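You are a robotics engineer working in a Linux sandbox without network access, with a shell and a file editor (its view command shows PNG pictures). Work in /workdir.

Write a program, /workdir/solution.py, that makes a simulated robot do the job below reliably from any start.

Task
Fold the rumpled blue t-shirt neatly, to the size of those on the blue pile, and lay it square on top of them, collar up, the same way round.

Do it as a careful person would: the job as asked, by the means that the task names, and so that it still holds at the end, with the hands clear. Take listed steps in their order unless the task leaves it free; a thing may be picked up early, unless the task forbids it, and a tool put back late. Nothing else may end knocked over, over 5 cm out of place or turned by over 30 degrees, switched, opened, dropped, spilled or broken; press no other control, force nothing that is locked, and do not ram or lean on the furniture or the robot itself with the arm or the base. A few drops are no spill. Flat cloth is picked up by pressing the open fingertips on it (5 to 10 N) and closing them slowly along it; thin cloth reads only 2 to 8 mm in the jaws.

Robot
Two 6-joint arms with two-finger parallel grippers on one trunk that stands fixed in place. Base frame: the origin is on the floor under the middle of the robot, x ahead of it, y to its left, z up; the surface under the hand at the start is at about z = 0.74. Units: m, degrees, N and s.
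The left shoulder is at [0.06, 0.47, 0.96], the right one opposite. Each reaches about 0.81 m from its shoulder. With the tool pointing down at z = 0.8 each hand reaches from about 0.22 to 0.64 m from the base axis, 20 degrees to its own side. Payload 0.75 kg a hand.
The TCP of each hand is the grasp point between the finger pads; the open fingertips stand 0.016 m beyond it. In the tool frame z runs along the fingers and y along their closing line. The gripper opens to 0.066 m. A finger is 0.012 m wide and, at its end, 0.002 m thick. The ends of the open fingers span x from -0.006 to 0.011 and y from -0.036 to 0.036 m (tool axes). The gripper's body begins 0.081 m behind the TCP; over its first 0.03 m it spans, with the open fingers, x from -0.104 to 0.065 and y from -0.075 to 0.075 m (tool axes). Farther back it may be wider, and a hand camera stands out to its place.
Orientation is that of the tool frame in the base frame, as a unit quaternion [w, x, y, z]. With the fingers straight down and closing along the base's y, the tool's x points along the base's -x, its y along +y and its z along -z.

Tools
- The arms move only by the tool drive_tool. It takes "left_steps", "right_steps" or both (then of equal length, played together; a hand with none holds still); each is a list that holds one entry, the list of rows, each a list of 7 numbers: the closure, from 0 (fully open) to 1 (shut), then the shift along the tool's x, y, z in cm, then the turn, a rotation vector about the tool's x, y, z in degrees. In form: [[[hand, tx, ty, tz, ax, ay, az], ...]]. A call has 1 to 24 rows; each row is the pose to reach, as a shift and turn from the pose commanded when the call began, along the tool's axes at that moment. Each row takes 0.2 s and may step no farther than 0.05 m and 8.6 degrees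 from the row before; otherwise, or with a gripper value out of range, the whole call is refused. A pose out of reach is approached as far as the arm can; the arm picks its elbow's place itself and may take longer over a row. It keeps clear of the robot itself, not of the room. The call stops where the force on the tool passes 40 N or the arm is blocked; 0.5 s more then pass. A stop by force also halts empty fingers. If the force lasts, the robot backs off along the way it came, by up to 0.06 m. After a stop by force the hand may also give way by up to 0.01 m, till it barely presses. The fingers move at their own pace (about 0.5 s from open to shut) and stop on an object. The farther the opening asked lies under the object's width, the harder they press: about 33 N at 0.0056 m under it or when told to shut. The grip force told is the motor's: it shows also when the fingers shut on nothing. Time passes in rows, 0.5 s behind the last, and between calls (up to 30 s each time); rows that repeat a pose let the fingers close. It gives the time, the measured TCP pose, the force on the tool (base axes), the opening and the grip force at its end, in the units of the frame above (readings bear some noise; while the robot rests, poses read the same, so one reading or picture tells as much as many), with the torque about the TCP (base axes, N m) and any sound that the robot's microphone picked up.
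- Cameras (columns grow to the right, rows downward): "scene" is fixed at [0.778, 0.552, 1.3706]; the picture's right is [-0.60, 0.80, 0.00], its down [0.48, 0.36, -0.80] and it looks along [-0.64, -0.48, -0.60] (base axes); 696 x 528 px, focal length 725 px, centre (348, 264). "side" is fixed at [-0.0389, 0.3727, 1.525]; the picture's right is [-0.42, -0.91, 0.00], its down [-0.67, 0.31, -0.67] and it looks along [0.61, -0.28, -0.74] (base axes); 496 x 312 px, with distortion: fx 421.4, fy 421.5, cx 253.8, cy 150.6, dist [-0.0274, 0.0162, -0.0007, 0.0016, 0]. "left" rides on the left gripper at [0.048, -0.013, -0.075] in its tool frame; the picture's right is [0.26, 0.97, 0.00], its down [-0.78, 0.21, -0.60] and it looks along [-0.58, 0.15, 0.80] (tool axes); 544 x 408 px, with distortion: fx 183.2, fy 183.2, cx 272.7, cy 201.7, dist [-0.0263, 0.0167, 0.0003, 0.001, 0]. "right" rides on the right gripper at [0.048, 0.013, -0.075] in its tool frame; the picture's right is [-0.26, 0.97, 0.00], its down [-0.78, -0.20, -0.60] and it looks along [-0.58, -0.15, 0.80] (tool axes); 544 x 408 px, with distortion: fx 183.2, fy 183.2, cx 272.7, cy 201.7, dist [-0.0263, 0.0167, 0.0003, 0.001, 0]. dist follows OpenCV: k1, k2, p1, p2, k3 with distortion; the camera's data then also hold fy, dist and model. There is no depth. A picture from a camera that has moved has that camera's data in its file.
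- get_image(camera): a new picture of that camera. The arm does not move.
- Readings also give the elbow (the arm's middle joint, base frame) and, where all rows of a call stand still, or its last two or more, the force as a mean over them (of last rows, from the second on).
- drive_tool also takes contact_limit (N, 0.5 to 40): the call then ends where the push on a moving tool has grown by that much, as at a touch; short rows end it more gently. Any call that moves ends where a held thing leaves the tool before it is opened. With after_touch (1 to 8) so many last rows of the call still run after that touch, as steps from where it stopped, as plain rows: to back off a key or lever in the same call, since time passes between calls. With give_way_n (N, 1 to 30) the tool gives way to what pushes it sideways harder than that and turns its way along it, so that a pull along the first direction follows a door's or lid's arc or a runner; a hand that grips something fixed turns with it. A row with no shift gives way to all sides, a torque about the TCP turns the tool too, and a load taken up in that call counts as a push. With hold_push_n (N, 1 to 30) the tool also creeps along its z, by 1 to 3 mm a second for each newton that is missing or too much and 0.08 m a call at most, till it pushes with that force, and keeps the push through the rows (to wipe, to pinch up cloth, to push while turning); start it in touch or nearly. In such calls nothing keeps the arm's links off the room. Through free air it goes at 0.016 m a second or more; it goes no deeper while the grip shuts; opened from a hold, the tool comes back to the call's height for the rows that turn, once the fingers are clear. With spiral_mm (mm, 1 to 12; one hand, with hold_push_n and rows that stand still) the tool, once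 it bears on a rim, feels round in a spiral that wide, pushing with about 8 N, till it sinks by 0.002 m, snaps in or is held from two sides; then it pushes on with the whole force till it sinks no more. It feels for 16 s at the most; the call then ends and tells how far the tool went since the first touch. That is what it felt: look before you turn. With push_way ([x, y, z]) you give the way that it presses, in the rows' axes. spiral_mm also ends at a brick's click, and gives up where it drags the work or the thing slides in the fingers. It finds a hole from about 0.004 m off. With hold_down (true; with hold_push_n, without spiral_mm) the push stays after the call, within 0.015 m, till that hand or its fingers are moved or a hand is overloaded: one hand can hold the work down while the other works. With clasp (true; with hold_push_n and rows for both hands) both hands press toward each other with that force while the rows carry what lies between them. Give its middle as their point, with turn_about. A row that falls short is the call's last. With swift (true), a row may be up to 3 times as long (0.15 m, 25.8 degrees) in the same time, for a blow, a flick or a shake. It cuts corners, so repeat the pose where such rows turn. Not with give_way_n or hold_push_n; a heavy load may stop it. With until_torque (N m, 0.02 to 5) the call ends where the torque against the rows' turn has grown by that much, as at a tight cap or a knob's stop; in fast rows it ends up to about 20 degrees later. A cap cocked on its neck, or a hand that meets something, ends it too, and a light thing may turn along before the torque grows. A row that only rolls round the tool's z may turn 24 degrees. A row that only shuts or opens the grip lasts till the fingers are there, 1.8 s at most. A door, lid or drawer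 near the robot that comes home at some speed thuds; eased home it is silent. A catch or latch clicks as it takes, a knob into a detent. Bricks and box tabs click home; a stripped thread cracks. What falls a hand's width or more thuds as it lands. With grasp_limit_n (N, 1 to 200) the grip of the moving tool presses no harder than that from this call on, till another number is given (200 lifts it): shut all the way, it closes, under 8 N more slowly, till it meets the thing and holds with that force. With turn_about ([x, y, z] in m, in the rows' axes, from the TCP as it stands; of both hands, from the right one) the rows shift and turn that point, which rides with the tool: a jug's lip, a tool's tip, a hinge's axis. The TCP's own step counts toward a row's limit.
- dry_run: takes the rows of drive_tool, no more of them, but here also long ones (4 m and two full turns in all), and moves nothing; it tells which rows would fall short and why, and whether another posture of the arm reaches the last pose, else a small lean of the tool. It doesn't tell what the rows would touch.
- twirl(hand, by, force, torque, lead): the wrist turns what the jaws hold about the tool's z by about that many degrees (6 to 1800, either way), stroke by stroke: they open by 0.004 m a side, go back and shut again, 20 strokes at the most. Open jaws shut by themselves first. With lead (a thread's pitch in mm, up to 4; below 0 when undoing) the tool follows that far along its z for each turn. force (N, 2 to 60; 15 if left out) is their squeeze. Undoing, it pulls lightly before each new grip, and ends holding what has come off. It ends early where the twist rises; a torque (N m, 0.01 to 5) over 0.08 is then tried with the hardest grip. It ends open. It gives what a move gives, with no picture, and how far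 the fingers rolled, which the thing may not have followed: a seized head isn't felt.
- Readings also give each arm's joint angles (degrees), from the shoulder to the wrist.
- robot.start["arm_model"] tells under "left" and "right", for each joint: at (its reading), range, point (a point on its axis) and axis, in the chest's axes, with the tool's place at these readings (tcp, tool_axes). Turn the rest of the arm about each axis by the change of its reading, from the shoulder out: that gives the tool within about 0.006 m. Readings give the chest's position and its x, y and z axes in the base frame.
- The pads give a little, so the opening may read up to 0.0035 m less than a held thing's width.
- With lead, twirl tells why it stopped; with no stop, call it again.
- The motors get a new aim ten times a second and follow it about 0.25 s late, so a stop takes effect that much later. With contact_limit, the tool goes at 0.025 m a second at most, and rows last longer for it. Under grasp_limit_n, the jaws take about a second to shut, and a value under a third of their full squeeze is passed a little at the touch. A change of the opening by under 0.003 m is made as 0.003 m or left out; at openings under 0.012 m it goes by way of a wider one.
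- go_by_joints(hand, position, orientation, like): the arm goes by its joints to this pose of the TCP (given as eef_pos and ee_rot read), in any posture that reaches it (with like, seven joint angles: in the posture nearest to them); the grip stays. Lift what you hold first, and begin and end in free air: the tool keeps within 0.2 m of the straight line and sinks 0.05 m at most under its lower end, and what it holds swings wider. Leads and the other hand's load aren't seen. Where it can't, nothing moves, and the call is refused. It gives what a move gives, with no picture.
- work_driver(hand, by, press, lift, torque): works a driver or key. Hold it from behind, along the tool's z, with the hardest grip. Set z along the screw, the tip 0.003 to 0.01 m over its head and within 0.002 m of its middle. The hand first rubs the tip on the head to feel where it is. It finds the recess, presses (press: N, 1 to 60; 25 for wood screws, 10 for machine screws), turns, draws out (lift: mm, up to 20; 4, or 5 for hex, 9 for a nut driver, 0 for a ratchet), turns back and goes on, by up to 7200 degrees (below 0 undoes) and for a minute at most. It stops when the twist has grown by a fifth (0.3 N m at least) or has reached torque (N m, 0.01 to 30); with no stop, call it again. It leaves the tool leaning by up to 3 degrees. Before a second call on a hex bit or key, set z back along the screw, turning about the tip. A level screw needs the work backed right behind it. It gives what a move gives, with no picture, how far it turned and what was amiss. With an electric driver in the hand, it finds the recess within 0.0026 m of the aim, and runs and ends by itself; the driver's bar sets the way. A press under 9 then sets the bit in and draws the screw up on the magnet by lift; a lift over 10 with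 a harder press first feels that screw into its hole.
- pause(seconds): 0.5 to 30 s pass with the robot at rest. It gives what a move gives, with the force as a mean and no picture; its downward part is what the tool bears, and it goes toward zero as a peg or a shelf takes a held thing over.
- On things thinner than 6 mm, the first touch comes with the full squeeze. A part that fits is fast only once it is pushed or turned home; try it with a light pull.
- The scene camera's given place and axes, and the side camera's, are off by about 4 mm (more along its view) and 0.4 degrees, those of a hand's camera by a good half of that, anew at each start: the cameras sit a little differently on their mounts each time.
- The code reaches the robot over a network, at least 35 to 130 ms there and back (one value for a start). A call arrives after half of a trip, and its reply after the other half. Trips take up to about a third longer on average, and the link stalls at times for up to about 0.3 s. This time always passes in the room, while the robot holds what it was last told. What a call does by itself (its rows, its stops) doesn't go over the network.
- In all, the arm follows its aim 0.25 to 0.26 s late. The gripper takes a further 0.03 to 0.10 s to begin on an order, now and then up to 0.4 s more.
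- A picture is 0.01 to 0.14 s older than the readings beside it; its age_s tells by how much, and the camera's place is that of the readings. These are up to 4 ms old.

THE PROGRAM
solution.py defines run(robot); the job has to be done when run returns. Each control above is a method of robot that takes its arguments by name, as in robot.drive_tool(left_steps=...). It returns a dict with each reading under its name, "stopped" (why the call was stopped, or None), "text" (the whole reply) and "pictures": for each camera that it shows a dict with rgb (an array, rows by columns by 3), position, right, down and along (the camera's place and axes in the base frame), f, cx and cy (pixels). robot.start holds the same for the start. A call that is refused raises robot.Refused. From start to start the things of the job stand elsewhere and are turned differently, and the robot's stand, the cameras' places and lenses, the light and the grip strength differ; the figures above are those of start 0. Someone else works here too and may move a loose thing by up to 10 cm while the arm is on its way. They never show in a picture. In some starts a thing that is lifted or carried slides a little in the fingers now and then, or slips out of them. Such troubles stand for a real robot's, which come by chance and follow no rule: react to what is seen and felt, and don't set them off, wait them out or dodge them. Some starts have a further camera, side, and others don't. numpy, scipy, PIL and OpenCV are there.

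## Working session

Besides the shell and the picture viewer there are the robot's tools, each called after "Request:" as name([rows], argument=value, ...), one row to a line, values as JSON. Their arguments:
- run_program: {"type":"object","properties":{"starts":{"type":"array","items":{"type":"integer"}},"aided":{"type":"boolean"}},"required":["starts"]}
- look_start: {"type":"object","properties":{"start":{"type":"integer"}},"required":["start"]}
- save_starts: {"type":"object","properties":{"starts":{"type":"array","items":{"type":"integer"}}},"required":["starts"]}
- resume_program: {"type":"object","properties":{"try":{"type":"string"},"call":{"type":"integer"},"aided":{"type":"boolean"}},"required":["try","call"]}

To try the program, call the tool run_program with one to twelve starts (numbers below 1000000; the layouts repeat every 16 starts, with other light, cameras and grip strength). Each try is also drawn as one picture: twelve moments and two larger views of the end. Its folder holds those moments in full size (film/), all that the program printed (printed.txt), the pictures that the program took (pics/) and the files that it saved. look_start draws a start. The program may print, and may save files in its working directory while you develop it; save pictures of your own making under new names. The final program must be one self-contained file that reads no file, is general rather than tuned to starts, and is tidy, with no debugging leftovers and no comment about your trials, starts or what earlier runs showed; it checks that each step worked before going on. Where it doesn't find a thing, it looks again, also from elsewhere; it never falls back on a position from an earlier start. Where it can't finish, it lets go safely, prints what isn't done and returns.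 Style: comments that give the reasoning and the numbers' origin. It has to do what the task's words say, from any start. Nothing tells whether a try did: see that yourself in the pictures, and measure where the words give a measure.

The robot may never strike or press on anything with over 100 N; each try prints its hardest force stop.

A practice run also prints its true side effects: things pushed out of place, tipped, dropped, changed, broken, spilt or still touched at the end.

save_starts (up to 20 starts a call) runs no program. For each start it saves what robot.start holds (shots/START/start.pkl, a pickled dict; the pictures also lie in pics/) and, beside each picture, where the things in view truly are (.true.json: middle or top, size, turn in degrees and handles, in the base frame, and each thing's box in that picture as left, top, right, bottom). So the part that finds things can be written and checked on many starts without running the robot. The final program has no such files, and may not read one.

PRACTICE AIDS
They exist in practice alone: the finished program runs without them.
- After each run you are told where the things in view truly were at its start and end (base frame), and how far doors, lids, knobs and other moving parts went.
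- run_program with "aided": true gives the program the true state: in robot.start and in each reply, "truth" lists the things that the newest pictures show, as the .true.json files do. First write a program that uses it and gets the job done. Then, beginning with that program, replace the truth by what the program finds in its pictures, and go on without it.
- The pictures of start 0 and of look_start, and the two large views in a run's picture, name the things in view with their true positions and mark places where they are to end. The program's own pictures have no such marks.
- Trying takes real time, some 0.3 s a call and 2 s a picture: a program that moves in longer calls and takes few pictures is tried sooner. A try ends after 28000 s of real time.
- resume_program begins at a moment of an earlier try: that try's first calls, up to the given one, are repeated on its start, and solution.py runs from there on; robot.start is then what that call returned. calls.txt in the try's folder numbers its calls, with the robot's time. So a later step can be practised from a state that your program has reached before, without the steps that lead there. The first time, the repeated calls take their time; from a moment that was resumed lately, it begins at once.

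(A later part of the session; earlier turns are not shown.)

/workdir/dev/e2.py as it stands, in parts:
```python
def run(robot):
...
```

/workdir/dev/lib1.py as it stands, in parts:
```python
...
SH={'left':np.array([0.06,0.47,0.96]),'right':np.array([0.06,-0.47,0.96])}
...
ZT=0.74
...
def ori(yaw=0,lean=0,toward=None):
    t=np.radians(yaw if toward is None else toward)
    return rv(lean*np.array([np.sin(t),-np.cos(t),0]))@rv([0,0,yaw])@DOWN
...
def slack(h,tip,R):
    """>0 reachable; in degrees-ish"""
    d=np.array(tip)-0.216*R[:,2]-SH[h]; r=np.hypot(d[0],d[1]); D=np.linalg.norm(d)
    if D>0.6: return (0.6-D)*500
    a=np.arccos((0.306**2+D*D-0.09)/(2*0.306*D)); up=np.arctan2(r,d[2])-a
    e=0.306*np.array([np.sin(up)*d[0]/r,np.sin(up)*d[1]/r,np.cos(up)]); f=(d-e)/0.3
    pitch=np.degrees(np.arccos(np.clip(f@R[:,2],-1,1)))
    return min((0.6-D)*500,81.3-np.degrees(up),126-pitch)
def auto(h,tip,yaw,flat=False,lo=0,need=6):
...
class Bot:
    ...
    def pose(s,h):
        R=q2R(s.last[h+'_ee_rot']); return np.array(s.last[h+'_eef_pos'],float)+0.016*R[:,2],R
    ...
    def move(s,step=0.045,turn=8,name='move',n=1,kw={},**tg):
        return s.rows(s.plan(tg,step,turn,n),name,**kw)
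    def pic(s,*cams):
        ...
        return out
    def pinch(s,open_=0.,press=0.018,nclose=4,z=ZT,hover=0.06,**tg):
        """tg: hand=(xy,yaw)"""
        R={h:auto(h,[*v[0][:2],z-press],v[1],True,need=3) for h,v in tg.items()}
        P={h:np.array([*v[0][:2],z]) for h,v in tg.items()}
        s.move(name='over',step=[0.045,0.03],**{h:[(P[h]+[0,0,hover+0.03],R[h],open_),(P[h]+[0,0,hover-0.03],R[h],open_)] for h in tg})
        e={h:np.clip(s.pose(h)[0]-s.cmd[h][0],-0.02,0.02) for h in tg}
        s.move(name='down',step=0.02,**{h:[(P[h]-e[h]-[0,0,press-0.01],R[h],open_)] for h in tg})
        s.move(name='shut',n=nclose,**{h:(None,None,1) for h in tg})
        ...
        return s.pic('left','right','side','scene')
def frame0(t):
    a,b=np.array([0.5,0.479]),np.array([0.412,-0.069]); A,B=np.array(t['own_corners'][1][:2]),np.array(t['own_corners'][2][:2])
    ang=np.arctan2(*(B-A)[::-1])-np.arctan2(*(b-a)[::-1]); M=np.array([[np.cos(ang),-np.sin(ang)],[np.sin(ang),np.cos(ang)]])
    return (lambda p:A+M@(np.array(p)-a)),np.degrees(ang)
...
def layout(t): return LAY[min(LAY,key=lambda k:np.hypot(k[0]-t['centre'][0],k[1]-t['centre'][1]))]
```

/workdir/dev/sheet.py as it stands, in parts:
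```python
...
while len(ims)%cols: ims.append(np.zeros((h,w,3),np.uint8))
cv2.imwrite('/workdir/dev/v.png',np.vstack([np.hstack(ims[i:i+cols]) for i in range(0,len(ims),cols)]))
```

Request:
run_program(starts=[2,3,4,7], aided=true)

```text
start 2: the program ran to its end; ended at 23 s after 20 calls; force stops 1, the hardest at 51 N; side effects: none; picture: runs/003_start2/film.png
truly, at the start (base frame, m): blue t-shirt middle [0.435, 0.129, 0.758], its own corners (two of the hem, then the upper outer ends) [[0.487, 0.457, 0.742], [0.513, 0.439, 0.742], [0.427, -0.11, 0.741], [0.485, -0.102, 0.761]], the middle of its top edge [0.354, 0.089, 0.741], 31% lying open; folded blue t-shirt middle [0.462, -0.291, 0.769], turned -89.0 degrees; folded blue t-shirt middle [0.48, -0.298, 0.749], turned -91.0 degrees
truly, at the end (base frame, m): blue t-shirt middle [0.321, 0.566, 0.753], its own corners (two of the hem, then the upper outer ends) [[0.192, 0.524, 0.705], [0.604, 0.598, 0.759], [0.286, 0.61, 0.744], [0.476, 0.53, 0.747]], the middle of its top edge [0.325, 0.386, 0.752], 25% lying open; folded blue t-shirt middle [0.462, -0.291, 0.769], turned -89.0 degrees
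layout 2 0.21995288793031006
every row is in reach
[1 over t=2.5 real=3] 
    l [0.507 0.424 0.776] off [ 4. -1.  6.] F[ 3. -0.  4.] w0.0659 
    r [ 0.338 -0.066  0.78 ] off [ 1.  5. 10.] F[1. 2. 3.] w0.0659 
[2 down t=3.8 real=11] 
    l [0.506 0.424 0.742] off [ 7. -3. 16.] F[-2. -0. 24.] w0.0659 
    r [ 0.338 -0.068  0.742] off [ 2.  8. 20.] F[-2. -1. 24.] w0.0659 
[3 shut t=5.0 real=25] stopped in row 2 (right hand): the force on the tool passed its limit 
    l [0.507 0.416 0.743] off [  8. -10.  17.] F[-2. -4.  4.] w0.0317 
    r [ 0.341 -0.079  0.741] off [ 5. -3. 19.] F[-0. -0. -1.] w0.0482 
   pic 5 ('left', 'right') [[0.49, 0.459, 0.742], [0.513, 0.429, 0.743], [0.433, -0.109, 0.741], [0.486, -0.1, 0.762]] [0.354, 0.089, 0.741] 0.31 0.802 {}
[6 move t=9.7 real=113] 
    l [0.417 0.582 1.355] off [-3.  2.  5.] F[ -5.  -2. -12.] w0.004 
    r [ 0.425 -0.038  1.338] off [  5.   2. -12.] F[8. 8. 9.] w0.0 
   pic 8 ('side', 'scene') [[0.339, 0.534, 0.893], [0.415, 0.586, 1.366], [0.478, 0.53, 0.832], [0.521, 0.394, 0.752]] [0.329, 0.41, 0.751] 0.17 1.376 {}
[9 move t=12.4 real=145] 
    l [0.246 0.583 1.254] off [-4.  3.  4.] F[-1. -0.  4.] w0.004 
    r [ 0.247 -0.045  1.256] off [-3. -5.  6.] F[ -5. -10. -13.] w0.0 
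   pic 11 ('side', 'scene') [[0.187, 0.546, 0.855], [0.247, 0.591, 1.258], [0.286, 0.609, 0.745], [0.47, 0.526, 0.752]] [0.328, 0.388, 0.751] 0.23 1.273 {}
[12 move t=16.4 real=198] 
    l [0.619 0.583 0.773] off [-1.  3.  3.] F[-18.  -4.   1.] w0.004 
    r [ 0.618 -0.041  0.773] off [-2. -1.  3.] F[-14. -11.   3.] w0.0 
   pic 13 ('side',) [[0.19, 0.525, 0.711], [0.622, 0.587, 0.775], [0.286, 0.61, 0.744], [0.477, 0.53, 0.747]] [0.326, 0.386, 0.751] 0.26 0.797 {}
[14 move t=19.7 real=256] 
    l [0.617 0.583 0.827] off [ -3.   3. -23.] F[-0. -0. -5.] w0.0461 
    r [ 0.615 -0.044  0.82 ] off [ -5.  -4. -30.] F[-1. -0. -6.] w0.0461 
[15 look t=22.6 real=263] 
    l [0.362 0.302 1.142] off [ 2.  2. -8.] F[ 1.  0. -5.] w0.0641 
    r [ 0.335 -0.15   1.14 ] off [  5.  -0. -10.] F[ 0. -0. -5.] w0.0659 
   pic 19 ('left', 'right', 'side', 'scene') [[0.192, 0.524, 0.705], [0.604, 0.598, 0.759], [0.286, 0.61, 0.744], [0.476, 0.53, 0.747]] [0.325, 0.386, 0.752] 0.25 0.798 {}

start 3: the program ran to its end; ended at 23 s after 20 calls; force stops 0; side effects: none; picture: runs/003_start3/film.png
truly, at the start (base frame, m): blue t-shirt middle [0.518, 0.148, 0.758], its own corners (two of the hem, then the upper outer ends) [[0.508, 0.48, 0.742], [0.536, 0.467, 0.742], [0.555, -0.088, 0.741], [0.61, -0.07, 0.761]], the middle of its top edge [0.446, 0.094, 0.741], 31% lying open; folded blue t-shirt middle [0.462, -0.291, 0.769], turned -89.0 degrees
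truly, at the end (base frame, m): blue t-shirt middle [0.391, 0.225, 0.751], its own corners (two of the hem, then the upper outer ends) [[0.538, 0.522, 0.742], [0.286, 0.591, 0.742], [0.279, 0.043, 0.755], [0.583, 0.045, 0.741]], the middle of its top edge [0.339, -0.003, 0.742], 57% lying open; folded blue t-shirt middle [0.462, -0.291, 0.769], turned -89.0 degrees
layout 3 11.083607607761937
every row is in reach
[1 over t=3.0 real=4] 
    l [0.531 0.449 0.775] off [ 2. -3.  5.] F[2. 0. 3.] w0.0659 
    r [ 0.46  -0.064  0.78 ] off [ 1.  3. 10.] F[1. 1. 3.] w0.0659 
[2 down t=4.3 real=13] 
    l [0.534 0.449 0.743] off [ 7. -5. 15.] F[-2. -0. 22.] w0.0659 
    r [ 0.461 -0.064  0.741] off [ 2.  6. 19.] F[ 2.  1. 16.] w0.0659 
[3 shut t=7.0 real=41] stopped in row 3 (right hand): the held thing left the tool; the comma
    l [0.537 0.439 0.743] off [ 10. -15.  16.] F[ 0. -0.  6.] w0.0141 
    r [ 0.465 -0.071  0.74 ] off [ 6. -2. 18.] F[-4. -4. -1.] w0.0163 
   pic 5 ('left', 'right') [[0.508, 0.489, 0.742], [0.537, 0.446, 0.748], [0.561, -0.085, 0.741], [0.613, -0.064, 0.763]] [0.446, 0.094, 0.741] 0.31 0.803 {}
[6 move t=11.6 real=132] 
    l [0.417 0.579 1.352] off [ -3. -21.   2.] F[ -7. -12. -10.] w0.0033 
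    r [ 0.416 -0.036  1.321] off [ -4.  24. -29.] F[ 1. 15. -4.] w0.0011 
   pic 8 ('side', 'scene') [[0.4, 0.536, 0.907], [0.414, 0.58, 1.357], [0.448, -0.001, 1.291], [0.406, 0.068, 0.793]] [0.442, -0.066, 1.134] 0.1 1.364 {}
[9 move t=14.5 real=170] 
    l [0.553 0.574 1.157] off [  3. -26.   7.] F[ -2. -12.  -1.] w0.0033 
    r [ 0.537 -0.048  1.151] off [-13.  12.   1.] F[-13.  -1. -12.] w0.0011 
   pic 11 ('side', 'scene') [[0.538, 0.523, 0.742], [0.552, 0.575, 1.161], [0.562, -0.006, 1.107], [0.584, 0.043, 0.741]] [0.538, -0.073, 0.955] 0.14 1.186 {}
[12 move t=17.8 real=221] 
    l [0.274 0.594 0.775] off [ 4. -6.  5.] F[  2. -12.   4.] w0.0033 
    r [ 0.271 -0.047  0.785] off [ 1. 13. 15.] F[ 2. 14.  2.] w0.0011 
   pic 13 ('side',) [[0.538, 0.522, 0.742], [0.274, 0.593, 0.778], [0.277, 0.008, 0.752], [0.584, 0.043, 0.741]] [0.34, -0.005, 0.742] 0.57 0.817 {}
[14 move t=19.8 real=262] 
    l [0.269 0.599 0.844] off [-1. -1. -6.] F[ 0. -1. -5.] w0.0462 
    r [ 0.27  -0.065  0.837] off [ -0.  -5. -13.] F[ 0. -1. -6.] w0.0462 
[15 look t=22.5 real=266] 
    l [0.355 0.303 1.152] off [-5.  3.  2.] F[-7.  5. -8.] w0.0644 
    r [ 0.327 -0.153  1.157] off [-3. -3.  7.] F[ -9. -11. -11.] w0.0644 
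   pic 19 ('left', 'right', 'side', 'scene') [[0.538, 0.522, 0.742], [0.286, 0.591, 0.742], [0.279, 0.043, 0.755], [0.583, 0.045, 0.741]] [0.339, -0.003, 0.742] 0.57 0.798 {}

start 4: the program ran to its end; ended at 23 s after 20 calls; force stops 0; side effects: none; picture: runs/003_start4/film.png
truly, at the start (base frame, m): blue t-shirt middle [0.484, 0.123, 0.758], its own corners (two of the hem, then the upper outer ends) [[0.448, 0.454, 0.742], [0.477, 0.442, 0.742], [0.54, -0.109, 0.741], [0.593, -0.087, 0.761]], the middle of its top edge [0.417, 0.063, 0.741], 31% lying open; folded blue t-shirt middle [0.462, -0.341, 0.769], turned -89.0 degrees; folded blue t-shirt middle [0.48, -0.348, 0.749], turned -91.0 degrees
truly, at the end (base frame, m): blue t-shirt middle [0.402, 0.226, 0.726], its own corners (two of the hem, then the upper outer ends) [[0.228, 0.548, 0.658], [0.622, 0.582, 0.744], [0.61, 0.055, 0.742], [0.228, 0.054, 0.544]], the middle of its top edge [0.394, -0.06, 0.742], 73% lying open
layout 4 15.645630637562824
every row is in reach
[1 over t=2.6 real=4] 
    l [0.476 0.423 0.776] off [ 5. -3.  6.] F[2. 0. 3.] w0.066 
    r [ 0.445 -0.091  0.779] off [2. 5. 9.] F[2. 2. 4.] w0.066 
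[2 down t=3.8 real=12] 
    l [0.477 0.423 0.742] off [10. -6. 16.] F[-3. -0. 21.] w0.0653 
    r [ 0.443 -0.095  0.74 ] off [ 3.  7. 16.] F[ 1.  1. 17.] w0.066 
[3 shut t=5.8 real=33] stopped in row 2 (left hand): the held thing left the tool; the comman
    l [0.479 0.416 0.742] off [ 12. -13.  16.] F[-4.  1.  6.] w0.0339 
    r [ 0.45  -0.108  0.739] off [10. -6. 16.] F[5. 3. 4.] w0.0308 
   pic 5 ('left', 'right') [[0.45, 0.455, 0.742], [0.479, 0.433, 0.745], [0.545, -0.107, 0.741], [0.594, -0.084, 0.762]] [0.417, 0.063, 0.741] 0.31 0.803 {}
[6 move t=10.3 real=115] 
    l [0.415 0.576 1.351] off [ -5. -14.   1.] F[ -8. -13. -16.] w0.0046 
    r [ 0.42  -0.034  1.321] off [ -0.  16. -29.] F[ 2. 10. -5.] w0.0015 
   pic 8 ('side', 'scene') [[0.412, 0.541, 0.899], [0.414, 0.576, 1.36], [0.445, 0.006, 1.28], [0.417, 0.079, 0.782]] [0.422, -0.066, 1.121] 0.09 1.366 {}
[9 move t=13.1 real=149] 
    l [0.195 0.58  1.206] off [ -5. -10.   6.] F[-1. -9.  6.] w0.0033 
    r [ 0.193 -0.05   1.205] off [-7.  0.  5.] F[-2.  6. -1.] w0.0013 
   pic 11 ('side', 'scene') [[0.172, 0.539, 0.767], [0.2, 0.582, 1.214], [0.213, 0.006, 1.148], [0.18, 0.088, 0.66]] [0.186, -0.059, 0.993] 0.1 1.237 {}
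[12 move t=16.5 real=190] 
    l [0.597 0.578 0.77 ] off [ -3. -12.   0.] F[-17.  -9.   3.] w0.0033 
    r [ 0.586 -0.035  0.778] off [-14.  15.   8.] F[-16.  -7.   3.] w0.0013 
   pic 13 ('side',) [[0.225, 0.548, 0.659], [0.602, 0.579, 0.778], [0.589, 0.013, 0.741], [0.225, 0.059, 0.545]] [0.387, -0.061, 0.75] 0.71 0.813 {}
[14 move t=19.6 real=233] 
    l [0.594 0.586 0.825] off [ -6.  -4. -25.] F[-2. -2. -5.] w0.0462 
    r [ 0.595 -0.051  0.823] off [ -5.  -1. -27.] F[-1. -0. -5.] w0.0464 
[15 look t=22.3 real=243] 
    l [0.361 0.298 1.138] off [  1.  -2. -12.] F[-0. -0. -5.] w0.0658 
    r [ 0.332 -0.152  1.136] off [  2.  -2. -14.] F[ 0. -1. -6.] w0.066 
   pic 19 ('left', 'right', 'side', 'scene') [[0.228, 0.548, 0.658], [0.622, 0.582, 0.744], [0.61, 0.055, 0.742], [0.228, 0.054, 0.544]] [0.394, -0.06, 0.742] 0.73 0.773 {}

start 7: the program ran to its end; ended at 26 s after 20 calls; force stops 0; side effects: none; picture: runs/003_start7/film.png
truly, at the start (base frame, m): blue t-shirt middle [0.508, 0.148, 0.758], its own corners (two of the hem, then the upper outer ends) [[0.533, 0.48, 0.742], [0.559, 0.463, 0.742], [0.52, -0.09, 0.741], [0.577, -0.078, 0.761]], the middle of its top edge [0.431, 0.101, 0.741], 31% lying open; folded blue t-shirt middle [0.462, -0.291, 0.769], turned -89.0 degrees; folded blue t-shirt middle [0.48, -0.298, 0.749], turned -91.0 degrees
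truly, at the end (base frame, m): blue t-shirt middle [0.446, 0.218, 0.74], its own corners (two of the hem, then the upper outer ends) [[0.23, 0.548, 0.747], [0.651, 0.553, 0.742], [0.626, 0.013, 0.741], [0.24, 0.078, 0.606]], the middle of its top edge [0.441, -0.045, 0.742], 72% lying open; folded blue t-shirt middle [0.462, -0.291, 0.769], turned -89.0 degrees; folded blue t-shirt middle [0.48, -0.298, 0.749], turned -91.0 degrees
layout 7 5.088824258765917
every row is in reach
[1 over t=2.5 real=3] 
    l [0.553 0.448 0.776] off [ 3. -0.  6.] F[3. 0. 4.] w0.066 
    r [ 0.429 -0.055  0.781] off [ 2.  5. 11.] F[2. 2. 4.] w0.066 
[2 down t=3.6 real=12] 
    l [0.555 0.447 0.742] off [ 8. -1. 17.] F[-2.  1. 17.] w0.0658 
    r [ 0.428 -0.057  0.742] off [ 4.  8. 20.] F[ 3.  6. 18.] w0.066 
[3 shut t=10.4 real=113] 
    l [0.557 0.438 0.743] off [ 10. -11.  17.] F[-3. -4. 17.] w0.0062 
    r [ 0.426 -0.05   0.742] off [ 2. 15. 21.] F[ 0.  4. 14.] w0.0055 
   pic 5 ('left', 'right') [[0.532, 0.487, 0.742], [0.562, 0.44, 0.75], [0.518, -0.089, 0.741], [0.581, -0.073, 0.763]] [0.426, 0.099, 0.741] 0.31 0.803 {}
[6 move t=14.7 real=177] 
    l [0.419 0.575 1.351] off [ -1. -15.   1.] F[ -8. -13. -18.] w0.0034 
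    r [ 0.419 -0.032  1.323] off [ -1.  18. -27.] F[ 1. 10. -4.] w0.0029 
   pic 8 ('side', 'scene') [[0.415, 0.554, 0.894], [0.418, 0.576, 1.36], [0.46, 0.007, 1.271], [0.435, 0.082, 0.764]] [0.442, -0.058, 1.097] 0.09 1.363 {}
[9 move t=17.0 real=211] 
    l [0.247 0.579 1.258] off [ -3. -11.   8.] F[ -1. -10.   5.] w0.0034 
    r [ 0.238 -0.044  1.252] off [-12.   6.   2.] F[ -6.  -1. -17.] w0.003 
   pic 11 ('side', 'scene') [[0.263, 0.546, 0.815], [0.251, 0.58, 1.266], [0.274, -0.001, 1.19], [0.226, 0.076, 0.695]] [0.246, -0.067, 1.026] 0.1 1.276 {}
[12 move t=20.6 real=272] 
    l [0.62  0.573 0.772] off [  0. -17.   2.] F[-20. -10.   1.] w0.0032 
    r [ 0.606 -0.03   0.777] off [-14.  20.   7.] F[-16.  -4.   3.] w0.0029 
   pic 13 ('side',) [[0.23, 0.548, 0.746], [0.627, 0.574, 0.779], [0.62, 0.006, 0.741], [0.24, 0.078, 0.606]] [0.442, -0.044, 0.742] 0.72 0.795 {}
[14 move t=22.7 real=292] 
    l [0.615 0.587 0.827] off [ -5.  -3. -23.] F[ 9.  1. -4.] w0.0462 
    r [ 0.614 -0.051  0.821] off [ -6.  -1. -29.] F[-2. -2. -5.] w0.0458 
[15 look t=25.5 real=296] 
    l [0.363 0.298 1.138] off [  3.  -2. -12.] F[ 0. -0. -6.] w0.0659 
    r [ 0.336 -0.152  1.138] off [  6.  -2. -12.] F[ 0.  0. -5.] w0.0659 
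   pic 19 ('left', 'right', 'side', 'scene') [[0.23, 0.548, 0.747], [0.651, 0.553, 0.742], [0.626, 0.013, 0.741], [0.24, 0.078, 0.606]] [0.441, -0.045, 0.742] 0.72 0.793 {}
```

```bash
ls /workdir/runs
```

```text
002_start0
003_start2
003_start3
003_start4
003_start7
```

```bash
cd /workdir; cat > dev/multi.py <<'E'
import sys,glob,cv2,numpy as np,os
# multi.py cols width globs...
cols=int(sys.argv[1]); w=int(sys.argv[2]); h=w*3//4
ims=[]
for g in sys.argv[3:]:
  for f in sorted(glob.glob(g)):
    im=cv2.imread(f); s=min(w/im.shape[1],h/im.shape[0]); im=cv2.resize(im,None,fx=s,fy=s,interpolation=cv2.INTER_AREA if s<1 else cv2.INTER_CUBIC)
    o=np.zeros((h,w,3),np.uint8); o[:im.shape[0],:im.shape[1]]=im[:h,:w]; cv2.putText(o,f.split('/')[1][4:]+' '+os.path.basename(f)[:-4],(3,14),0,0.5,(0,0,255),1); ims.append(o)
while len(ims)%cols: ims.append(np.zeros((h,w,3),np.uint8))
cv2.imwrite('/workdir/dev/v.png',np.vstack([np.hstack(ims[i:i+cols]) for i in range(0,len(ims),cols)]))
E
ls runs/003_start4/pics/*.png | xargs -n1 basename | tr '\n' ' '; python3 - <<'E'
import glob,subprocess
a=[]
for s in (3,4,7):
    f=sorted(glob.glob(f'runs/003_start{s}/pics/*side.png')); l=sorted(glob.glob(f'runs/003_start{s}/pics/*left.png')); sc=sorted(glob.glob(f'runs/003_start{s}/pics/*scene.png'))
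    a+=[f[1],f[-1],sc[-1],l[-1]]
subprocess.run(['python3','dev/multi.py','4','480']+a)
E
```

```text
000_left.png 000_right.png 000_scene.png 000_side.png 006_left.png 007_right.png 009_side.png 010_scene.png 012_side.png 013_scene.png 015_side.png 019_left.png 020_right.png 021_side.png 022_scene.png 
```

View /workdir/dev/v.png

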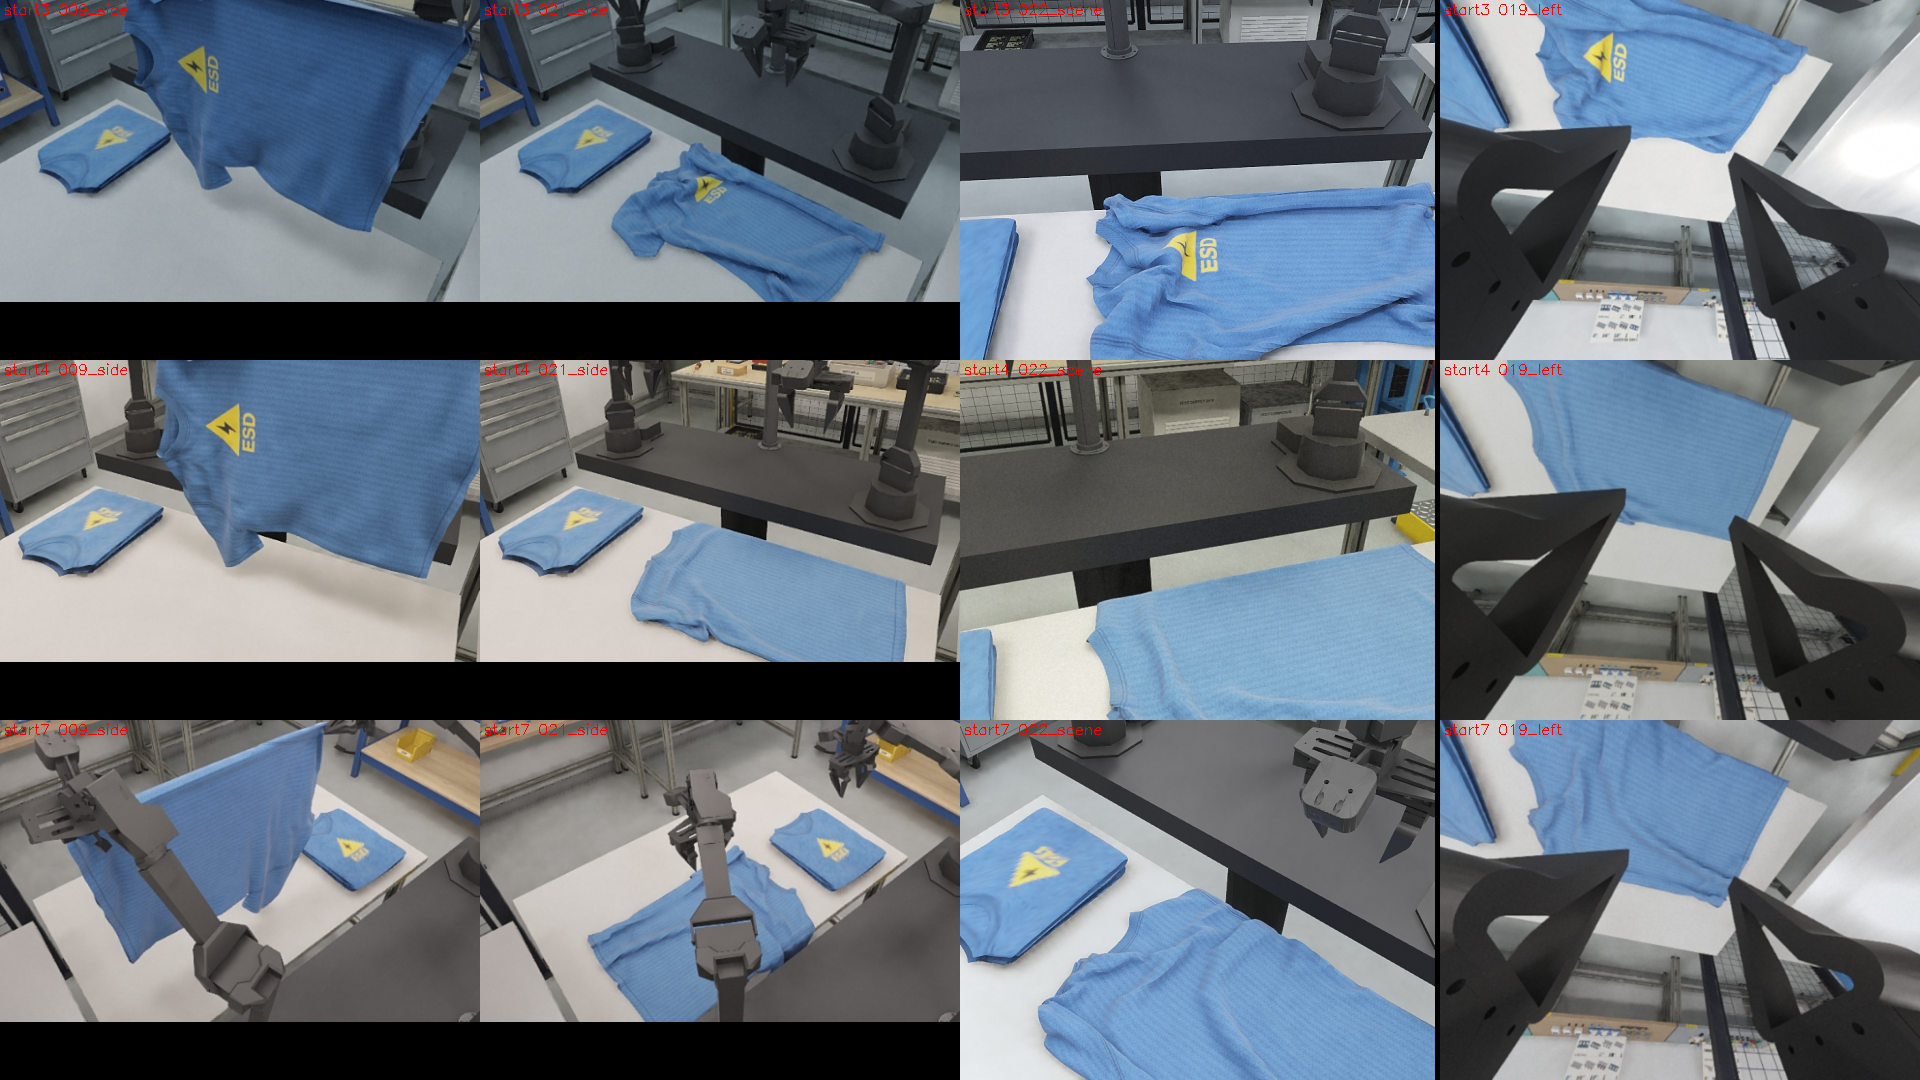

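```bash
cd /workdir; python3 - <<'E'
import re
s=open('dev/lib1.py').read()
s=s.replace("SH={","_F=None\ndef say(*a):\n    open('dbg.txt','a').write(' '.join(map(str,a))+'\\n')\nSH={",1)
s=s.replace("print(","say(")
a=s.index("    def pinch"); b=s.index("def frame0")
s=s[:a]+'''    def pinch(s,gap=0.066,nclose=4,z=ZT,force=6,hover=0.05,**tg):
        """tg: hand=(xy,yaw[,gap])"""
        R={h:auto(h,[*v[0][:2],z-0.015],v[1],True,need=3) for h,v in tg.items()}
        P={h:np.array([*v[0][:2],z]) for h,v in tg.items()}; G={h:1-(v[2] if len(v)>2 else gap)/0.066 for h,v in tg.items()}
        s.move(name='over',step=[0.045,0.025],**{h:[(P[h]+[0,0,hover+0.04],R[h],G[h]),(P[h]+[0,0,hover-0.01],R[h],G[h])] for h in tg})
        e={h:np.clip(s.pose(h)[0]-s.cmd[h][0],-0.03,0.03) for h in tg}
        s.move(name='down',step=0.02,**{h:[(P[h]-e[h]+[0,0,0.006],R[h],G[h])] for h in tg})
        s.pic(*tg)
        way=np.mean([R[h].T@[0,0,-1] for h in tg],0); way/=np.linalg.norm(way)
        s.move(name='shut',n=[5,nclose],kw=dict(hold_push_n=force,push_way=[float(x) for x in way]),**{h:[(None,None,G[h]),(None,None,1)] for h in tg})
        for h in tg:
            s.cmd[h]=(np.array([*s.cmd[h][0][:2],s.pose(h)[0][2]-0.014]),R[h])
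        if any(s.last[h+'_gripper_width']>0.012 for h in tg) or s.last['stopped']:
            s.move(name='shut2',**{h:(None,None,1) for h in tg})
    def look(s,fixed=True):
        out=[]
        for i,(l,r) in enumerate(LOOKS):
            w={h:[(q[0],ori(q[1],q[2]),1)] for h,q in (('left',l),('right',r))}
            if i==0:
                for h in w: w[h].insert(0,(np.array([*s.cmd[h][0][:2],max(s.cmd[h][0][2],0.9)]),None,s.grip[h]))
            s.move(name='look',**w)
            out+=s.pic('left','right')
        if fixed: out+=s.pic('side','scene')
        return out
LOOKS=[(([0.36,0.36,1.15],-15,0),([0.36,-0.12,1.15],15,0)),(([0.42,0.36,1.2],-15,16),([0.42,-0.12,1.2],15,16))]
'''+s[b:]
open('dev/lib1.py','w').write(s)
E
cat > dev/e3.py <<'E'
def run(robot):
    b=Bot(robot); T,ang=frame0(b.truth); L=layout(b.truth); say('layout',L,ang)
    b.look()
    x0=0.29 if L in(13,14) else 0.24; yp=-0.148 if L in (0,2,3,7,15) else -0.198
    V={0:((0.315,-0.04),10,0.045),2:((0.310,-0.025),90,0.05),3:((0.308,-0.038),-45,0.05),4:((0.34,-0.05),0,0.05),5:((0.40,-0.065),0,0.05),6:((0.31,0.0),90,0.05),7:((0.322,-0.03),10,0.066),8:((0.315,-0.04),10,0.045),
       9:((0.310,-0.025),90,0.05),11:((0.308,-0.038),-45,0.05),14:((0.32,0.0),0,0.045),15:((0.305,-0.01),90,0.035)}[L]
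    yr0=ang+V[1]
    b.pinch(left=(T([0.49,0.468]),ang,0.05),right=(T(V[0]),yr0,V[2]))
    pl,pr=b.pose('left')[0],b.pose('right')[0]
    span=0.56; yr=yp+0.09; yl=yr+span; Y=yr0 if V[1]>45 else 0
    b.move(left=[(pl+[0,0,0.1],ang),([0.38,yl,1.05],0),([0.33,yl,1.36],0)],right=[(pr+[0,0,0.1],yr0),([0.38,yr,1.05],Y),([0.33,yr,1.36],Y)])
    sp0=b.pose('left')[0][1]-b.pose('right')[0][1]
    yl=yr+0.64
    b.move(left=([x0-0.03,yl,1.36],0),right=([x0-0.03,yr,1.36],Y))
    sp=b.pose('left')[0][1]-b.pose('right')[0][1]; say('span',sp0,sp)
    yl=yr+sp-0.002
    b.pic('side','scene','left','right')
    xm=0.06+np.sqrt(0.755**2-(yr+0.47)**2)
    W=[(x0-0.03,1.15),(x0+0.2,0.87),(xm,0.79)]
    b.move(left=[([x+0.03*(i==2),yl,z],0) for i,(x,z) in enumerate(W)],right=[([x,yr,z],Y) for x,z in W])
    b.pic('side','scene')
    fl,fr=0.085,0.11
    A=[(0.5,0.8),(1.2,0.8),(2,0.25)] if L%2 else [(0.6,0.55),(1.4,0.55),(2,0.25)]
    b.move(step=0.03,left=[([xm+0.03-fl*u,yl,ZT+0.01+fl*h],0) for u,h in A],right=[([xm-fr*u,yr,ZT+0.01+fr*h],Y) for u,h in A])
    b.move(n=1,**{h:[(None,None,0.5),(b.cmd[h][0]+[0,0,0.09],None,0.5)] for h in SH})
    b.look()
E
cat dev/lib1.py dev/e3.py > solution.py; python3 - <<'E'
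exec(open('/workdir/dev/lib1.py').read())
for l,r in LOOKS:
    print(slack('left',l[0],ori(l[1],l[2])),slack('right',r[0],ori(r[1],r[2])))
for h,p in [('left',[0.21,0.58,1.36]),('right',[0.21,-0.06,1.36]),('left',[0.21,0.58,1.15]),('right',[0.69,-0.06,0.79])]:
    R=auto(h,p,0); print(h,p,R[:,2],slack(h,p,R))
E
```

```text
16.060496081998636 -7.138405283351023
22.722394814219854 -17.7367286703618
left [0.21, 0.58, 1.36] [ 0.48530664  0.35589154 -0.79863551] 7.111255537416895
right [0.21, -0.06, 1.36] [ 0.28144551  0.7692844  -0.57357644] 7.648890352196791
left [0.21, 0.58, 1.15] [ 0.  0. -1.] 13.667087695343838
right [0.69, -0.06, 0.79] [ 0.74003328  0.48160896 -0.46947156] 5.273608633050941
```

Request:
run_program(starts=[0,2,3,4,5,6,7,8,9,11,14,15], aided=true)

```text
start 0: the program ran to its end; ended at 33 s after 32 calls; force stops 0; side effects: none; picture: runs/004_start0/film.png
truly, at the start (base frame, m): blue t-shirt middle [0.421, 0.17, 0.758], its own corners (two of the hem, then the upper outer ends) [[0.475, 0.498, 0.742], [0.5, 0.479, 0.742], [0.412, -0.069, 0.741], [0.47, -0.061, 0.761]], the middle of its top edge [0.34, 0.13, 0.741], 31% lying open; folded blue t-shirt middle [0.462, -0.291, 0.769], turned -89.0 degrees; folded blue t-shirt middle [0.48, -0.298, 0.749], turned -91.0 degrees
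truly, at the end (base frame, m): blue t-shirt middle [0.344, 0.598, 0.736], its own corners (two of the hem, then the upper outer ends) [[0.327, 0.56, 0.775], [0.585, 0.595, 0.803], [0.283, 0.61, 0.75], [0.371, 0.522, 0.745]], the middle of its top edge [0.163, 0.502, 0.588], 24% lying open; folded blue t-shirt middle [0.461, -0.292, 0.769], turned -89.0 degrees; folded blue t-shirt middle [0.48, -0.298, 0.749], turned -91.0 degrees

start 2: the program ran to its end; ended at 30 s after 32 calls; force stops 0; side effects: none; picture: runs/004_start2/film.png
truly, at the start (base frame, m): blue t-shirt middle [0.435, 0.129, 0.758], its own corners (two of the hem, then the upper outer ends) [[0.487, 0.457, 0.742], [0.513, 0.439, 0.742], [0.427, -0.11, 0.741], [0.485, -0.102, 0.761]], the middle of its top edge [0.354, 0.089, 0.741], 31% lying open; folded blue t-shirt middle [0.462, -0.291, 0.769], turned -89.0 degrees; folded blue t-shirt middle [0.48, -0.298, 0.749], turned -91.0 degrees
truly, at the end (base frame, m): blue t-shirt middle [0.435, 0.129, 0.758], its own corners (two of the hem, then the upper outer ends) [[0.487, 0.457, 0.742], [0.513, 0.439, 0.742], [0.427, -0.11, 0.741], [0.485, -0.102, 0.761]], the middle of its top edge [0.354, 0.089, 0.741], 31% lying open; folded blue t-shirt middle [0.452, -0.312, 0.769], turned -94.0 degrees; folded blue t-shirt middle [0.444, -0.315, 0.749], turned -94.0 degrees

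start 3: the program ran to its end; ended at 29 s after 32 calls; force stops 2, the hardest at 50 N; side effects: none; picture: runs/004_start3/film.png
truly, at the start (base frame, m): blue t-shirt middle [0.518, 0.148, 0.758], its own corners (two of the hem, then the upper outer ends) [[0.508, 0.48, 0.742], [0.536, 0.467, 0.742], [0.555, -0.088, 0.741], [0.61, -0.07, 0.761]], the middle of its top edge [0.446, 0.094, 0.741], 31% lying open; folded blue t-shirt middle [0.462, -0.291, 0.769], turned -89.0 degrees
truly, at the end (base frame, m): blue t-shirt middle [0.521, 0.15, 0.759], its own corners (two of the hem, then the upper outer ends) [[0.516, 0.486, 0.742], [0.545, 0.468, 0.742], [0.555, -0.088, 0.741], [0.61, -0.07, 0.761]], the middle of its top edge [0.446, 0.094, 0.741], 30% lying open; folded blue t-shirt middle [0.487, -0.285, 0.769], turned -95.0 degrees

start 4: the program ran to its end; ended at 26 s after 32 calls; force stops 2, the hardest at 57 N; side effects: none; picture: runs/004_start4/film.png
truly, at the start (base frame, m): blue t-shirt middle [0.484, 0.123, 0.758], its own corners (two of the hem, then the upper outer ends) [[0.448, 0.454, 0.742], [0.477, 0.442, 0.742], [0.54, -0.109, 0.741], [0.593, -0.087, 0.761]], the middle of its top edge [0.417, 0.063, 0.741], 31% lying open; folded blue t-shirt middle [0.462, -0.341, 0.769], turned -89.0 degrees; folded blue t-shirt middle [0.48, -0.348, 0.749], turned -91.0 degrees
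truly, at the end (base frame, m): blue t-shirt middle [0.499, 0.125, 0.761], its own corners (two of the hem, then the upper outer ends) [[0.47, 0.451, 0.742], [0.5, 0.436, 0.744], [0.54, -0.109, 0.741], [0.593, -0.087, 0.761]], the middle of its top edge [0.417, 0.063, 0.741], 27% lying open; folded blue t-shirt middle [0.5, -0.321, 0.769], turned -99.0 degrees

start 5: the program ran to its end; ended at 30 s after 32 calls; force stops 2, the hardest at 54 N; side effects: none; picture: runs/004_start5/film.png
truly, at the start (base frame, m): blue t-shirt middle [0.469, 0.175, 0.758], its own corners (two of the hem, then the upper outer ends) [[0.458, 0.507, 0.742], [0.487, 0.494, 0.742], [0.507, -0.061, 0.741], [0.562, -0.042, 0.761]], the middle of its top edge [0.397, 0.121, 0.741], 31% lying open; folded blue t-shirt middle [0.462, -0.341, 0.769], turned -89.0 degrees; folded blue t-shirt middle [0.48, -0.348, 0.749], turned -91.0 degrees
truly, at the end (base frame, m): blue t-shirt middle [0.476, 0.177, 0.759], its own corners (two of the hem, then the upper outer ends) [[0.464, 0.507, 0.742], [0.496, 0.493, 0.742], [0.507, -0.061, 0.741], [0.562, -0.043, 0.761]], the middle of its top edge [0.397, 0.121, 0.741], 29% lying open; folded blue t-shirt middle [0.48, -0.333, 0.769], turned -94.0 degrees

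start 6: the program ran to its end; ended at 21 s after 32 calls; force stops 0; side effects: none; picture: runs/004_start6/film.png
truly, at the start (base frame, m): blue t-shirt middle [0.425, 0.115, 0.758], its own corners (two of the hem, then the upper outer ends) [[0.472, 0.444, 0.742], [0.498, 0.426, 0.742], [0.421, -0.124, 0.741], [0.478, -0.115, 0.761]], the middle of its top edge [0.345, 0.074, 0.741], 31% lying open; folded blue t-shirt middle [0.462, -0.341, 0.769], turned -89.0 degrees; folded blue t-shirt middle [0.48, -0.348, 0.749], turned -91.0 degrees
truly, at the end (base frame, m): blue t-shirt middle [0.425, 0.115, 0.758], its own corners (two of the hem, then the upper outer ends) [[0.472, 0.444, 0.742], [0.498, 0.426, 0.742], [0.421, -0.124, 0.741], [0.478, -0.115, 0.761]], the middle of its top edge [0.345, 0.074, 0.741], 31% lying open

start 7: the program ran to its end; ended at 26 s after 32 calls; force stops 2, the hardest at 54 N; side effects: none; picture: runs/004_start7/film.png
truly, at the start (base frame, m): blue t-shirt middle [0.508, 0.148, 0.758], its own corners (two of the hem, then the upper outer ends) [[0.533, 0.48, 0.742], [0.559, 0.463, 0.742], [0.52, -0.09, 0.741], [0.577, -0.078, 0.761]], the middle of its top edge [0.431, 0.101, 0.741], 31% lying open; folded blue t-shirt middle [0.462, -0.291, 0.769], turned -89.0 degrees; folded blue t-shirt middle [0.48, -0.298, 0.749], turned -91.0 degrees
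truly, at the end (base frame, m): blue t-shirt middle [0.509, 0.15, 0.758], its own corners (two of the hem, then the upper outer ends) [[0.544, 0.485, 0.742], [0.57, 0.468, 0.742], [0.521, -0.09, 0.741], [0.577, -0.078, 0.761]], the middle of its top edge [0.431, 0.101, 0.741], 32% lying open; folded blue t-shirt middle [0.496, -0.271, 0.769], turned -96.0 degrees; folded blue t-shirt middle [0.494, -0.292, 0.749], turned -95.0 degrees

start 8: the program ran to its end; ended at 23 s after 32 calls; force stops 0; side effects: none; picture: runs/004_start8/film.png
truly, at the start (base frame, m): blue t-shirt middle [0.431, 0.142, 0.758], its own corners (two of the hem, then the upper outer ends) [[0.456, 0.474, 0.742], [0.483, 0.457, 0.742], [0.443, -0.096, 0.741], [0.5, -0.084, 0.761]], the middle of its top edge [0.354, 0.096, 0.741], 31% lying open; folded blue t-shirt middle [0.462, -0.341, 0.769], turned -89.0 degrees; folded blue t-shirt middle [0.48, -0.348, 0.749], turned -91.0 degrees
truly, at the end (base frame, m): blue t-shirt middle [0.433, 0.144, 0.758], its own corners (two of the hem, then the upper outer ends) [[0.474, 0.479, 0.742], [0.5, 0.461, 0.742], [0.443, -0.096, 0.741], [0.499, -0.084, 0.761]], the middle of its top edge [0.354, 0.096, 0.741], 32% lying open

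start 9: the program ran to its end; ended at 30 s after 32 calls; force stops 2, the hardest at 40 N; side effects: none; picture: runs/004_start9/film.png
truly, at the start (base frame, m): blue t-shirt middle [0.49, 0.09, 0.758], its own corners (two of the hem, then the upper outer ends) [[0.564, 0.414, 0.742], [0.588, 0.394, 0.742], [0.467, -0.148, 0.741], [0.524, -0.144, 0.761]], the middle of its top edge [0.407, 0.055, 0.741], 31% lying open; folded blue t-shirt middle [0.462, -0.341, 0.769], turned -89.0 degrees
truly, at the end (base frame, m): blue t-shirt middle [0.491, 0.217, 0.759], its own corners (two of the hem, then the upper outer ends) [[0.444, 0.564, 0.742], [0.649, 0.485, 0.747], [0.544, 0.023, 0.775], [0.568, 0.024, 0.778]], the middle of its top edge [0.399, 0.071, 0.742], 34% lying open; folded blue t-shirt middle [0.473, -0.343, 0.769], turned -91.0 degrees

start 11: the program ran to its end; ended at 29 s after 32 calls; force stops 2, the hardest at 49 N; side effects: none; picture: runs/004_start11/film.png
truly, at the start (base frame, m): blue t-shirt middle [0.498, 0.093, 0.758], its own corners (two of the hem, then the upper outer ends) [[0.537, 0.423, 0.742], [0.563, 0.406, 0.742], [0.5, -0.146, 0.741], [0.557, -0.136, 0.761]], the middle of its top edge [0.419, 0.05, 0.741], 31% lying open; folded blue t-shirt middle [0.462, -0.341, 0.769], turned -89.0 degrees
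truly, at the end (base frame, m): blue t-shirt middle [0.5, 0.095, 0.758], its own corners (two of the hem, then the upper outer ends) [[0.554, 0.425, 0.742], [0.578, 0.407, 0.742], [0.5, -0.146, 0.741], [0.557, -0.136, 0.761]], the middle of its top edge [0.419, 0.05, 0.741], 32% lying open; folded blue t-shirt middle [0.463, -0.342, 0.769], turned -88.0 degrees

start 14: the program ran to its end; ended at 36 s after 32 calls; force stops 1, the hardest at 41 N; side effects: none; picture: runs/004_start14/film.png
truly, at the start (base frame, m): blue t-shirt middle [0.515, 0.119, 0.758], its own corners (two of the hem, then the upper outer ends) [[0.574, 0.446, 0.742], [0.599, 0.427, 0.742], [0.502, -0.119, 0.741], [0.56, -0.113, 0.761]], the middle of its top edge [0.434, 0.081, 0.741], 31% lying open; folded blue t-shirt middle [0.512, -0.341, 0.769], turned -89.0 degrees; folded blue t-shirt middle [0.53, -0.348, 0.749], turned -91.0 degrees
truly, at the end (base frame, m): blue t-shirt middle [0.424, 0.361, 0.763], its own corners (two of the hem, then the upper outer ends) [[0.332, 0.287, 0.762], [0.593, 0.445, 0.757], [0.496, 0.318, 0.75], [0.537, 0.281, 0.779]], the middle of its top edge [0.364, 0.146, 0.742], 24% lying open

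start 15: the program ran to its end; ended at 43 s after 32 calls; force stops 1, the hardest at 40 N; side effects: none; picture: runs/004_start15/film.png
truly, at the start (base frame, m): blue t-shirt middle [0.491, 0.186, 0.758], its own corners (two of the hem, then the upper outer ends) [[0.477, 0.518, 0.742], [0.505, 0.505, 0.742], [0.531, -0.049, 0.741], [0.586, -0.031, 0.761]], the middle of its top edge [0.42, 0.131, 0.741], 31% lying open; folded blue t-shirt middle [0.462, -0.291, 0.769], turned -89.0 degrees; folded blue t-shirt middle [0.48, -0.298, 0.749], turned -91.0 degrees
truly, at the end (base frame, m): blue t-shirt middle [0.34, 0.562, 0.735], its own corners (two of the hem, then the upper outer ends) [[0.39, 0.725, 0.567], [0.555, 0.58, 0.766], [0.226, 0.502, 0.637], [0.416, 0.448, 0.752]], the middle of its top edge [0.243, 0.422, 0.674], 31% lying open; folded blue t-shirt middle [0.462, -0.291, 0.769], turned -89.0 degrees; folded blue t-shirt middle [0.48, -0.298, 0.749], turned -91.0 degrees
```

```bash
ls /workdir/runs; cat /workdir/runs/004_start0/dbg.txt | cut -c1-200
```

```text
002_start0
003_start2
003_start3
003_start4
003_start7
004_start0
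004_start11
004_start14
004_start15
004_start2
004_start3
004_start4
004_start5
004_start6
004_start7
004_start8
004_start9
layout 0 0.0
[1 look t=1.6 real=2] 
    l [0.358 0.361 1.151] off [-2.  1.  1.] F[-7.  3. -8.] w0.0 
    r [ 0.35  -0.108  1.136] off [-10.  12. -14.] F[ -9. -10. -12.] w0.0 row 5 (row 5: joint 5 at its end (1 is at the shoulder); short by 0.021 m and 2.
   pic 3 ('left', 'right') [[0.475, 0.498, 0.742], [0.5, 0.479, 0.742], [0.412, -0.069, 0.741], [0.47, -0.061, 0.761]] [0.34, 0.13, 0.741] 0.31 0.802 {}
[4 look t=2.6 real=7] 
    l [0.385 0.359 1.177] off [-35.  -1. -23.] F[-8.  3. -7.] w0.0 
    r [ 0.363 -0.104  1.146] off [-57.  16. -54.] F[ -5.  -5. -10.] w0.0 row 1 (row 1: joint 5 at its end (1 is at the shoulder); short by 0.027 m and 5.
   pic 6 ('left', 'right') [[0.475, 0.498, 0.742], [0.5, 0.479, 0.742], [0.412, -0.069, 0.741], [0.47, -0.061, 0.761]] [0.34, 0.13, 0.741] 0.31 0.802 {}
   pic 8 ('side', 'scene') [[0.475, 0.498, 0.742], [0.5, 0.479, 0.742], [0.412, -0.069, 0.741], [0.47, -0.061, 0.761]] [0.34, 0.13, 0.741] 0.31 0.802 {}
[9 over t=5.5 real=18] 
    l [0.411 0.478 0.809] off [-79.  10.  29.] F[1. 0. 3.] w0.0501 
    r [ 0.192 -0.046  0.829] off [-123.   -6.   49.] F[2. 2. 4.] w0.0452 row 9 (row 9: the arm would meet the robot's body; short by 0.026 m and 1.0 degr
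[10 down t=6.9 real=28] 
    l [0.43  0.473 0.744] off [-90.  15.  27.] F[-12.   1.  15.] w0.0499 
    r [ 0.204 -0.046  0.758] off [-141.  -13.   42.] F[-4. -9.  2.] w0.0452 
   pic 12 ('left', 'right') [[0.477, 0.497, 0.742], [0.502, 0.479, 0.742], [0.412, -0.069, 0.741], [0.47, -0.061, 0.761]] [0.34, 0.13, 0.741] 0.31 0.802 {}
[13 shut t=14.8 real=274] 
    l [0.433 0.471 0.744] off [-87.  13.  27.] F[-7. -1. 11.] w0.0032 
    r [ 0.204 -0.041  0.734] off [-141.   -7.   18.] F[ 1. -3. 10.] w0.0 
[14 move t=15.6 real=297] stopped in row 1 (right hand): the arm was blocked (hand on the robot'
    l [0.433 0.47  0.744] off [ 103.  -32. -616.] F[-1. -0.  5.] w0.0031 
    r [ 0.204 -0.041  0.734] off [-126.   17. -626.] F[-1. -5.  5.] w0.0 
[15 move t=19.3 real=434] 
    l [0.202 0.582 1.359] off [-8.  0. -1.] F[ -2.  -3. -15.] w0.0026 
    r [ 0.208 -0.066  1.361] off [-2. -8.  1.] F[ -2.  -8. -15.] w0.0 
span 0.5117445119382849 0.6482239714961169
   pic 19 ('side', 'scene', 'left', 'right') [[0.15, 0.53, 0.96], [0.211, 0.599, 1.352], [0.311, 0.615, 0.804], [0.377, 0.538, 0.759]] [0.189, 0.408, 0.716] 0.16 1.381 {}
[20 move t=25.1 real=567] 
    l [0.722 0.589 0.793] off [-1.  1.  3.] F[-21.  -3.   1.] w0.0026 
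    r [ 0.687 -0.054  0.788] off [-6.  4. -2.] F[-12. -10.   6.] w0.0 
   pic 22 ('side', 'scene') [[0.333, 0.558, 0.774], [0.731, 0.618, 0.772], [0.285, 0.609, 0.749], [0.372, 0.522, 0.744]] [0.15, 0.501, 0.597] 0.27 0.809 {}
[23 move t=27.9 real=605] 
    l [0.55  0.584 0.759] off [ -3.  -5. -13.] F[14.  2. -4.] w0.0026 
    r [ 0.471 -0.056  0.771] off [-1.  2. -6.] F[ 9.  9. -1.] w0.0 
[24 move t=29.3 real=618] 
    l [0.547 0.586 0.842] off [ -6.  -3. -19.] F[ 1. -1. -6.] w0.0326 
    r [ 0.468 -0.061  0.845] off [ -5.  -3. -23.] F[-0. -2. -5.] w0.033 
[25 look t=31.9 real=629] 
    l [0.363 0.362 1.141] off [ 3.  2. -9.] F[ 2. -0. -5.] w0.0 
    r [ 0.379 -0.11   1.128] off [ 19.  10. -22.] F[ -6.  -8. -13.] w0.0 row 10 (row 10: joint 5 at its end (1 is at the shoulder); short by 0.027 m and 
   pic 27 ('left', 'right') [[0.327, 0.56, 0.775], [0.585, 0.595, 0.803], [0.283, 0.61, 0.75], [0.371, 0.522, 0.745]] [0.163, 0.502, 0.588] 0.24 0.806 {}
[28 look t=32.8 real=632] 
    l [0.384 0.363 1.175] off [-36.   3. -25.] F[-8.  2. -7.] w0.0 
    r [ 0.382 -0.11   1.132] off [-38.  10. -68.] F[-4. -4. -8.] w0.0 row 1 (row 1: joint 5 at its end (1 is at the shoulder); short by 0.03 m and 6.0
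   pic 30 ('left', 'right') [[0.327, 0.56, 0.775], [0.585, 0.595, 0.803], [0.283, 0.61, 0.75], [0.371, 0.522, 0.745]] [0.163, 0.502, 0.588] 0.24 0.806 {}
   pic 32 ('side', 'scene') [[0.327, 0.56, 0.775], [0.585, 0.595, 0.803], [0.283, 0.61, 0.75], [0.371, 0.522, 0.745]] [0.163, 0.502, 0.588] 0.24 0.806 {}
```

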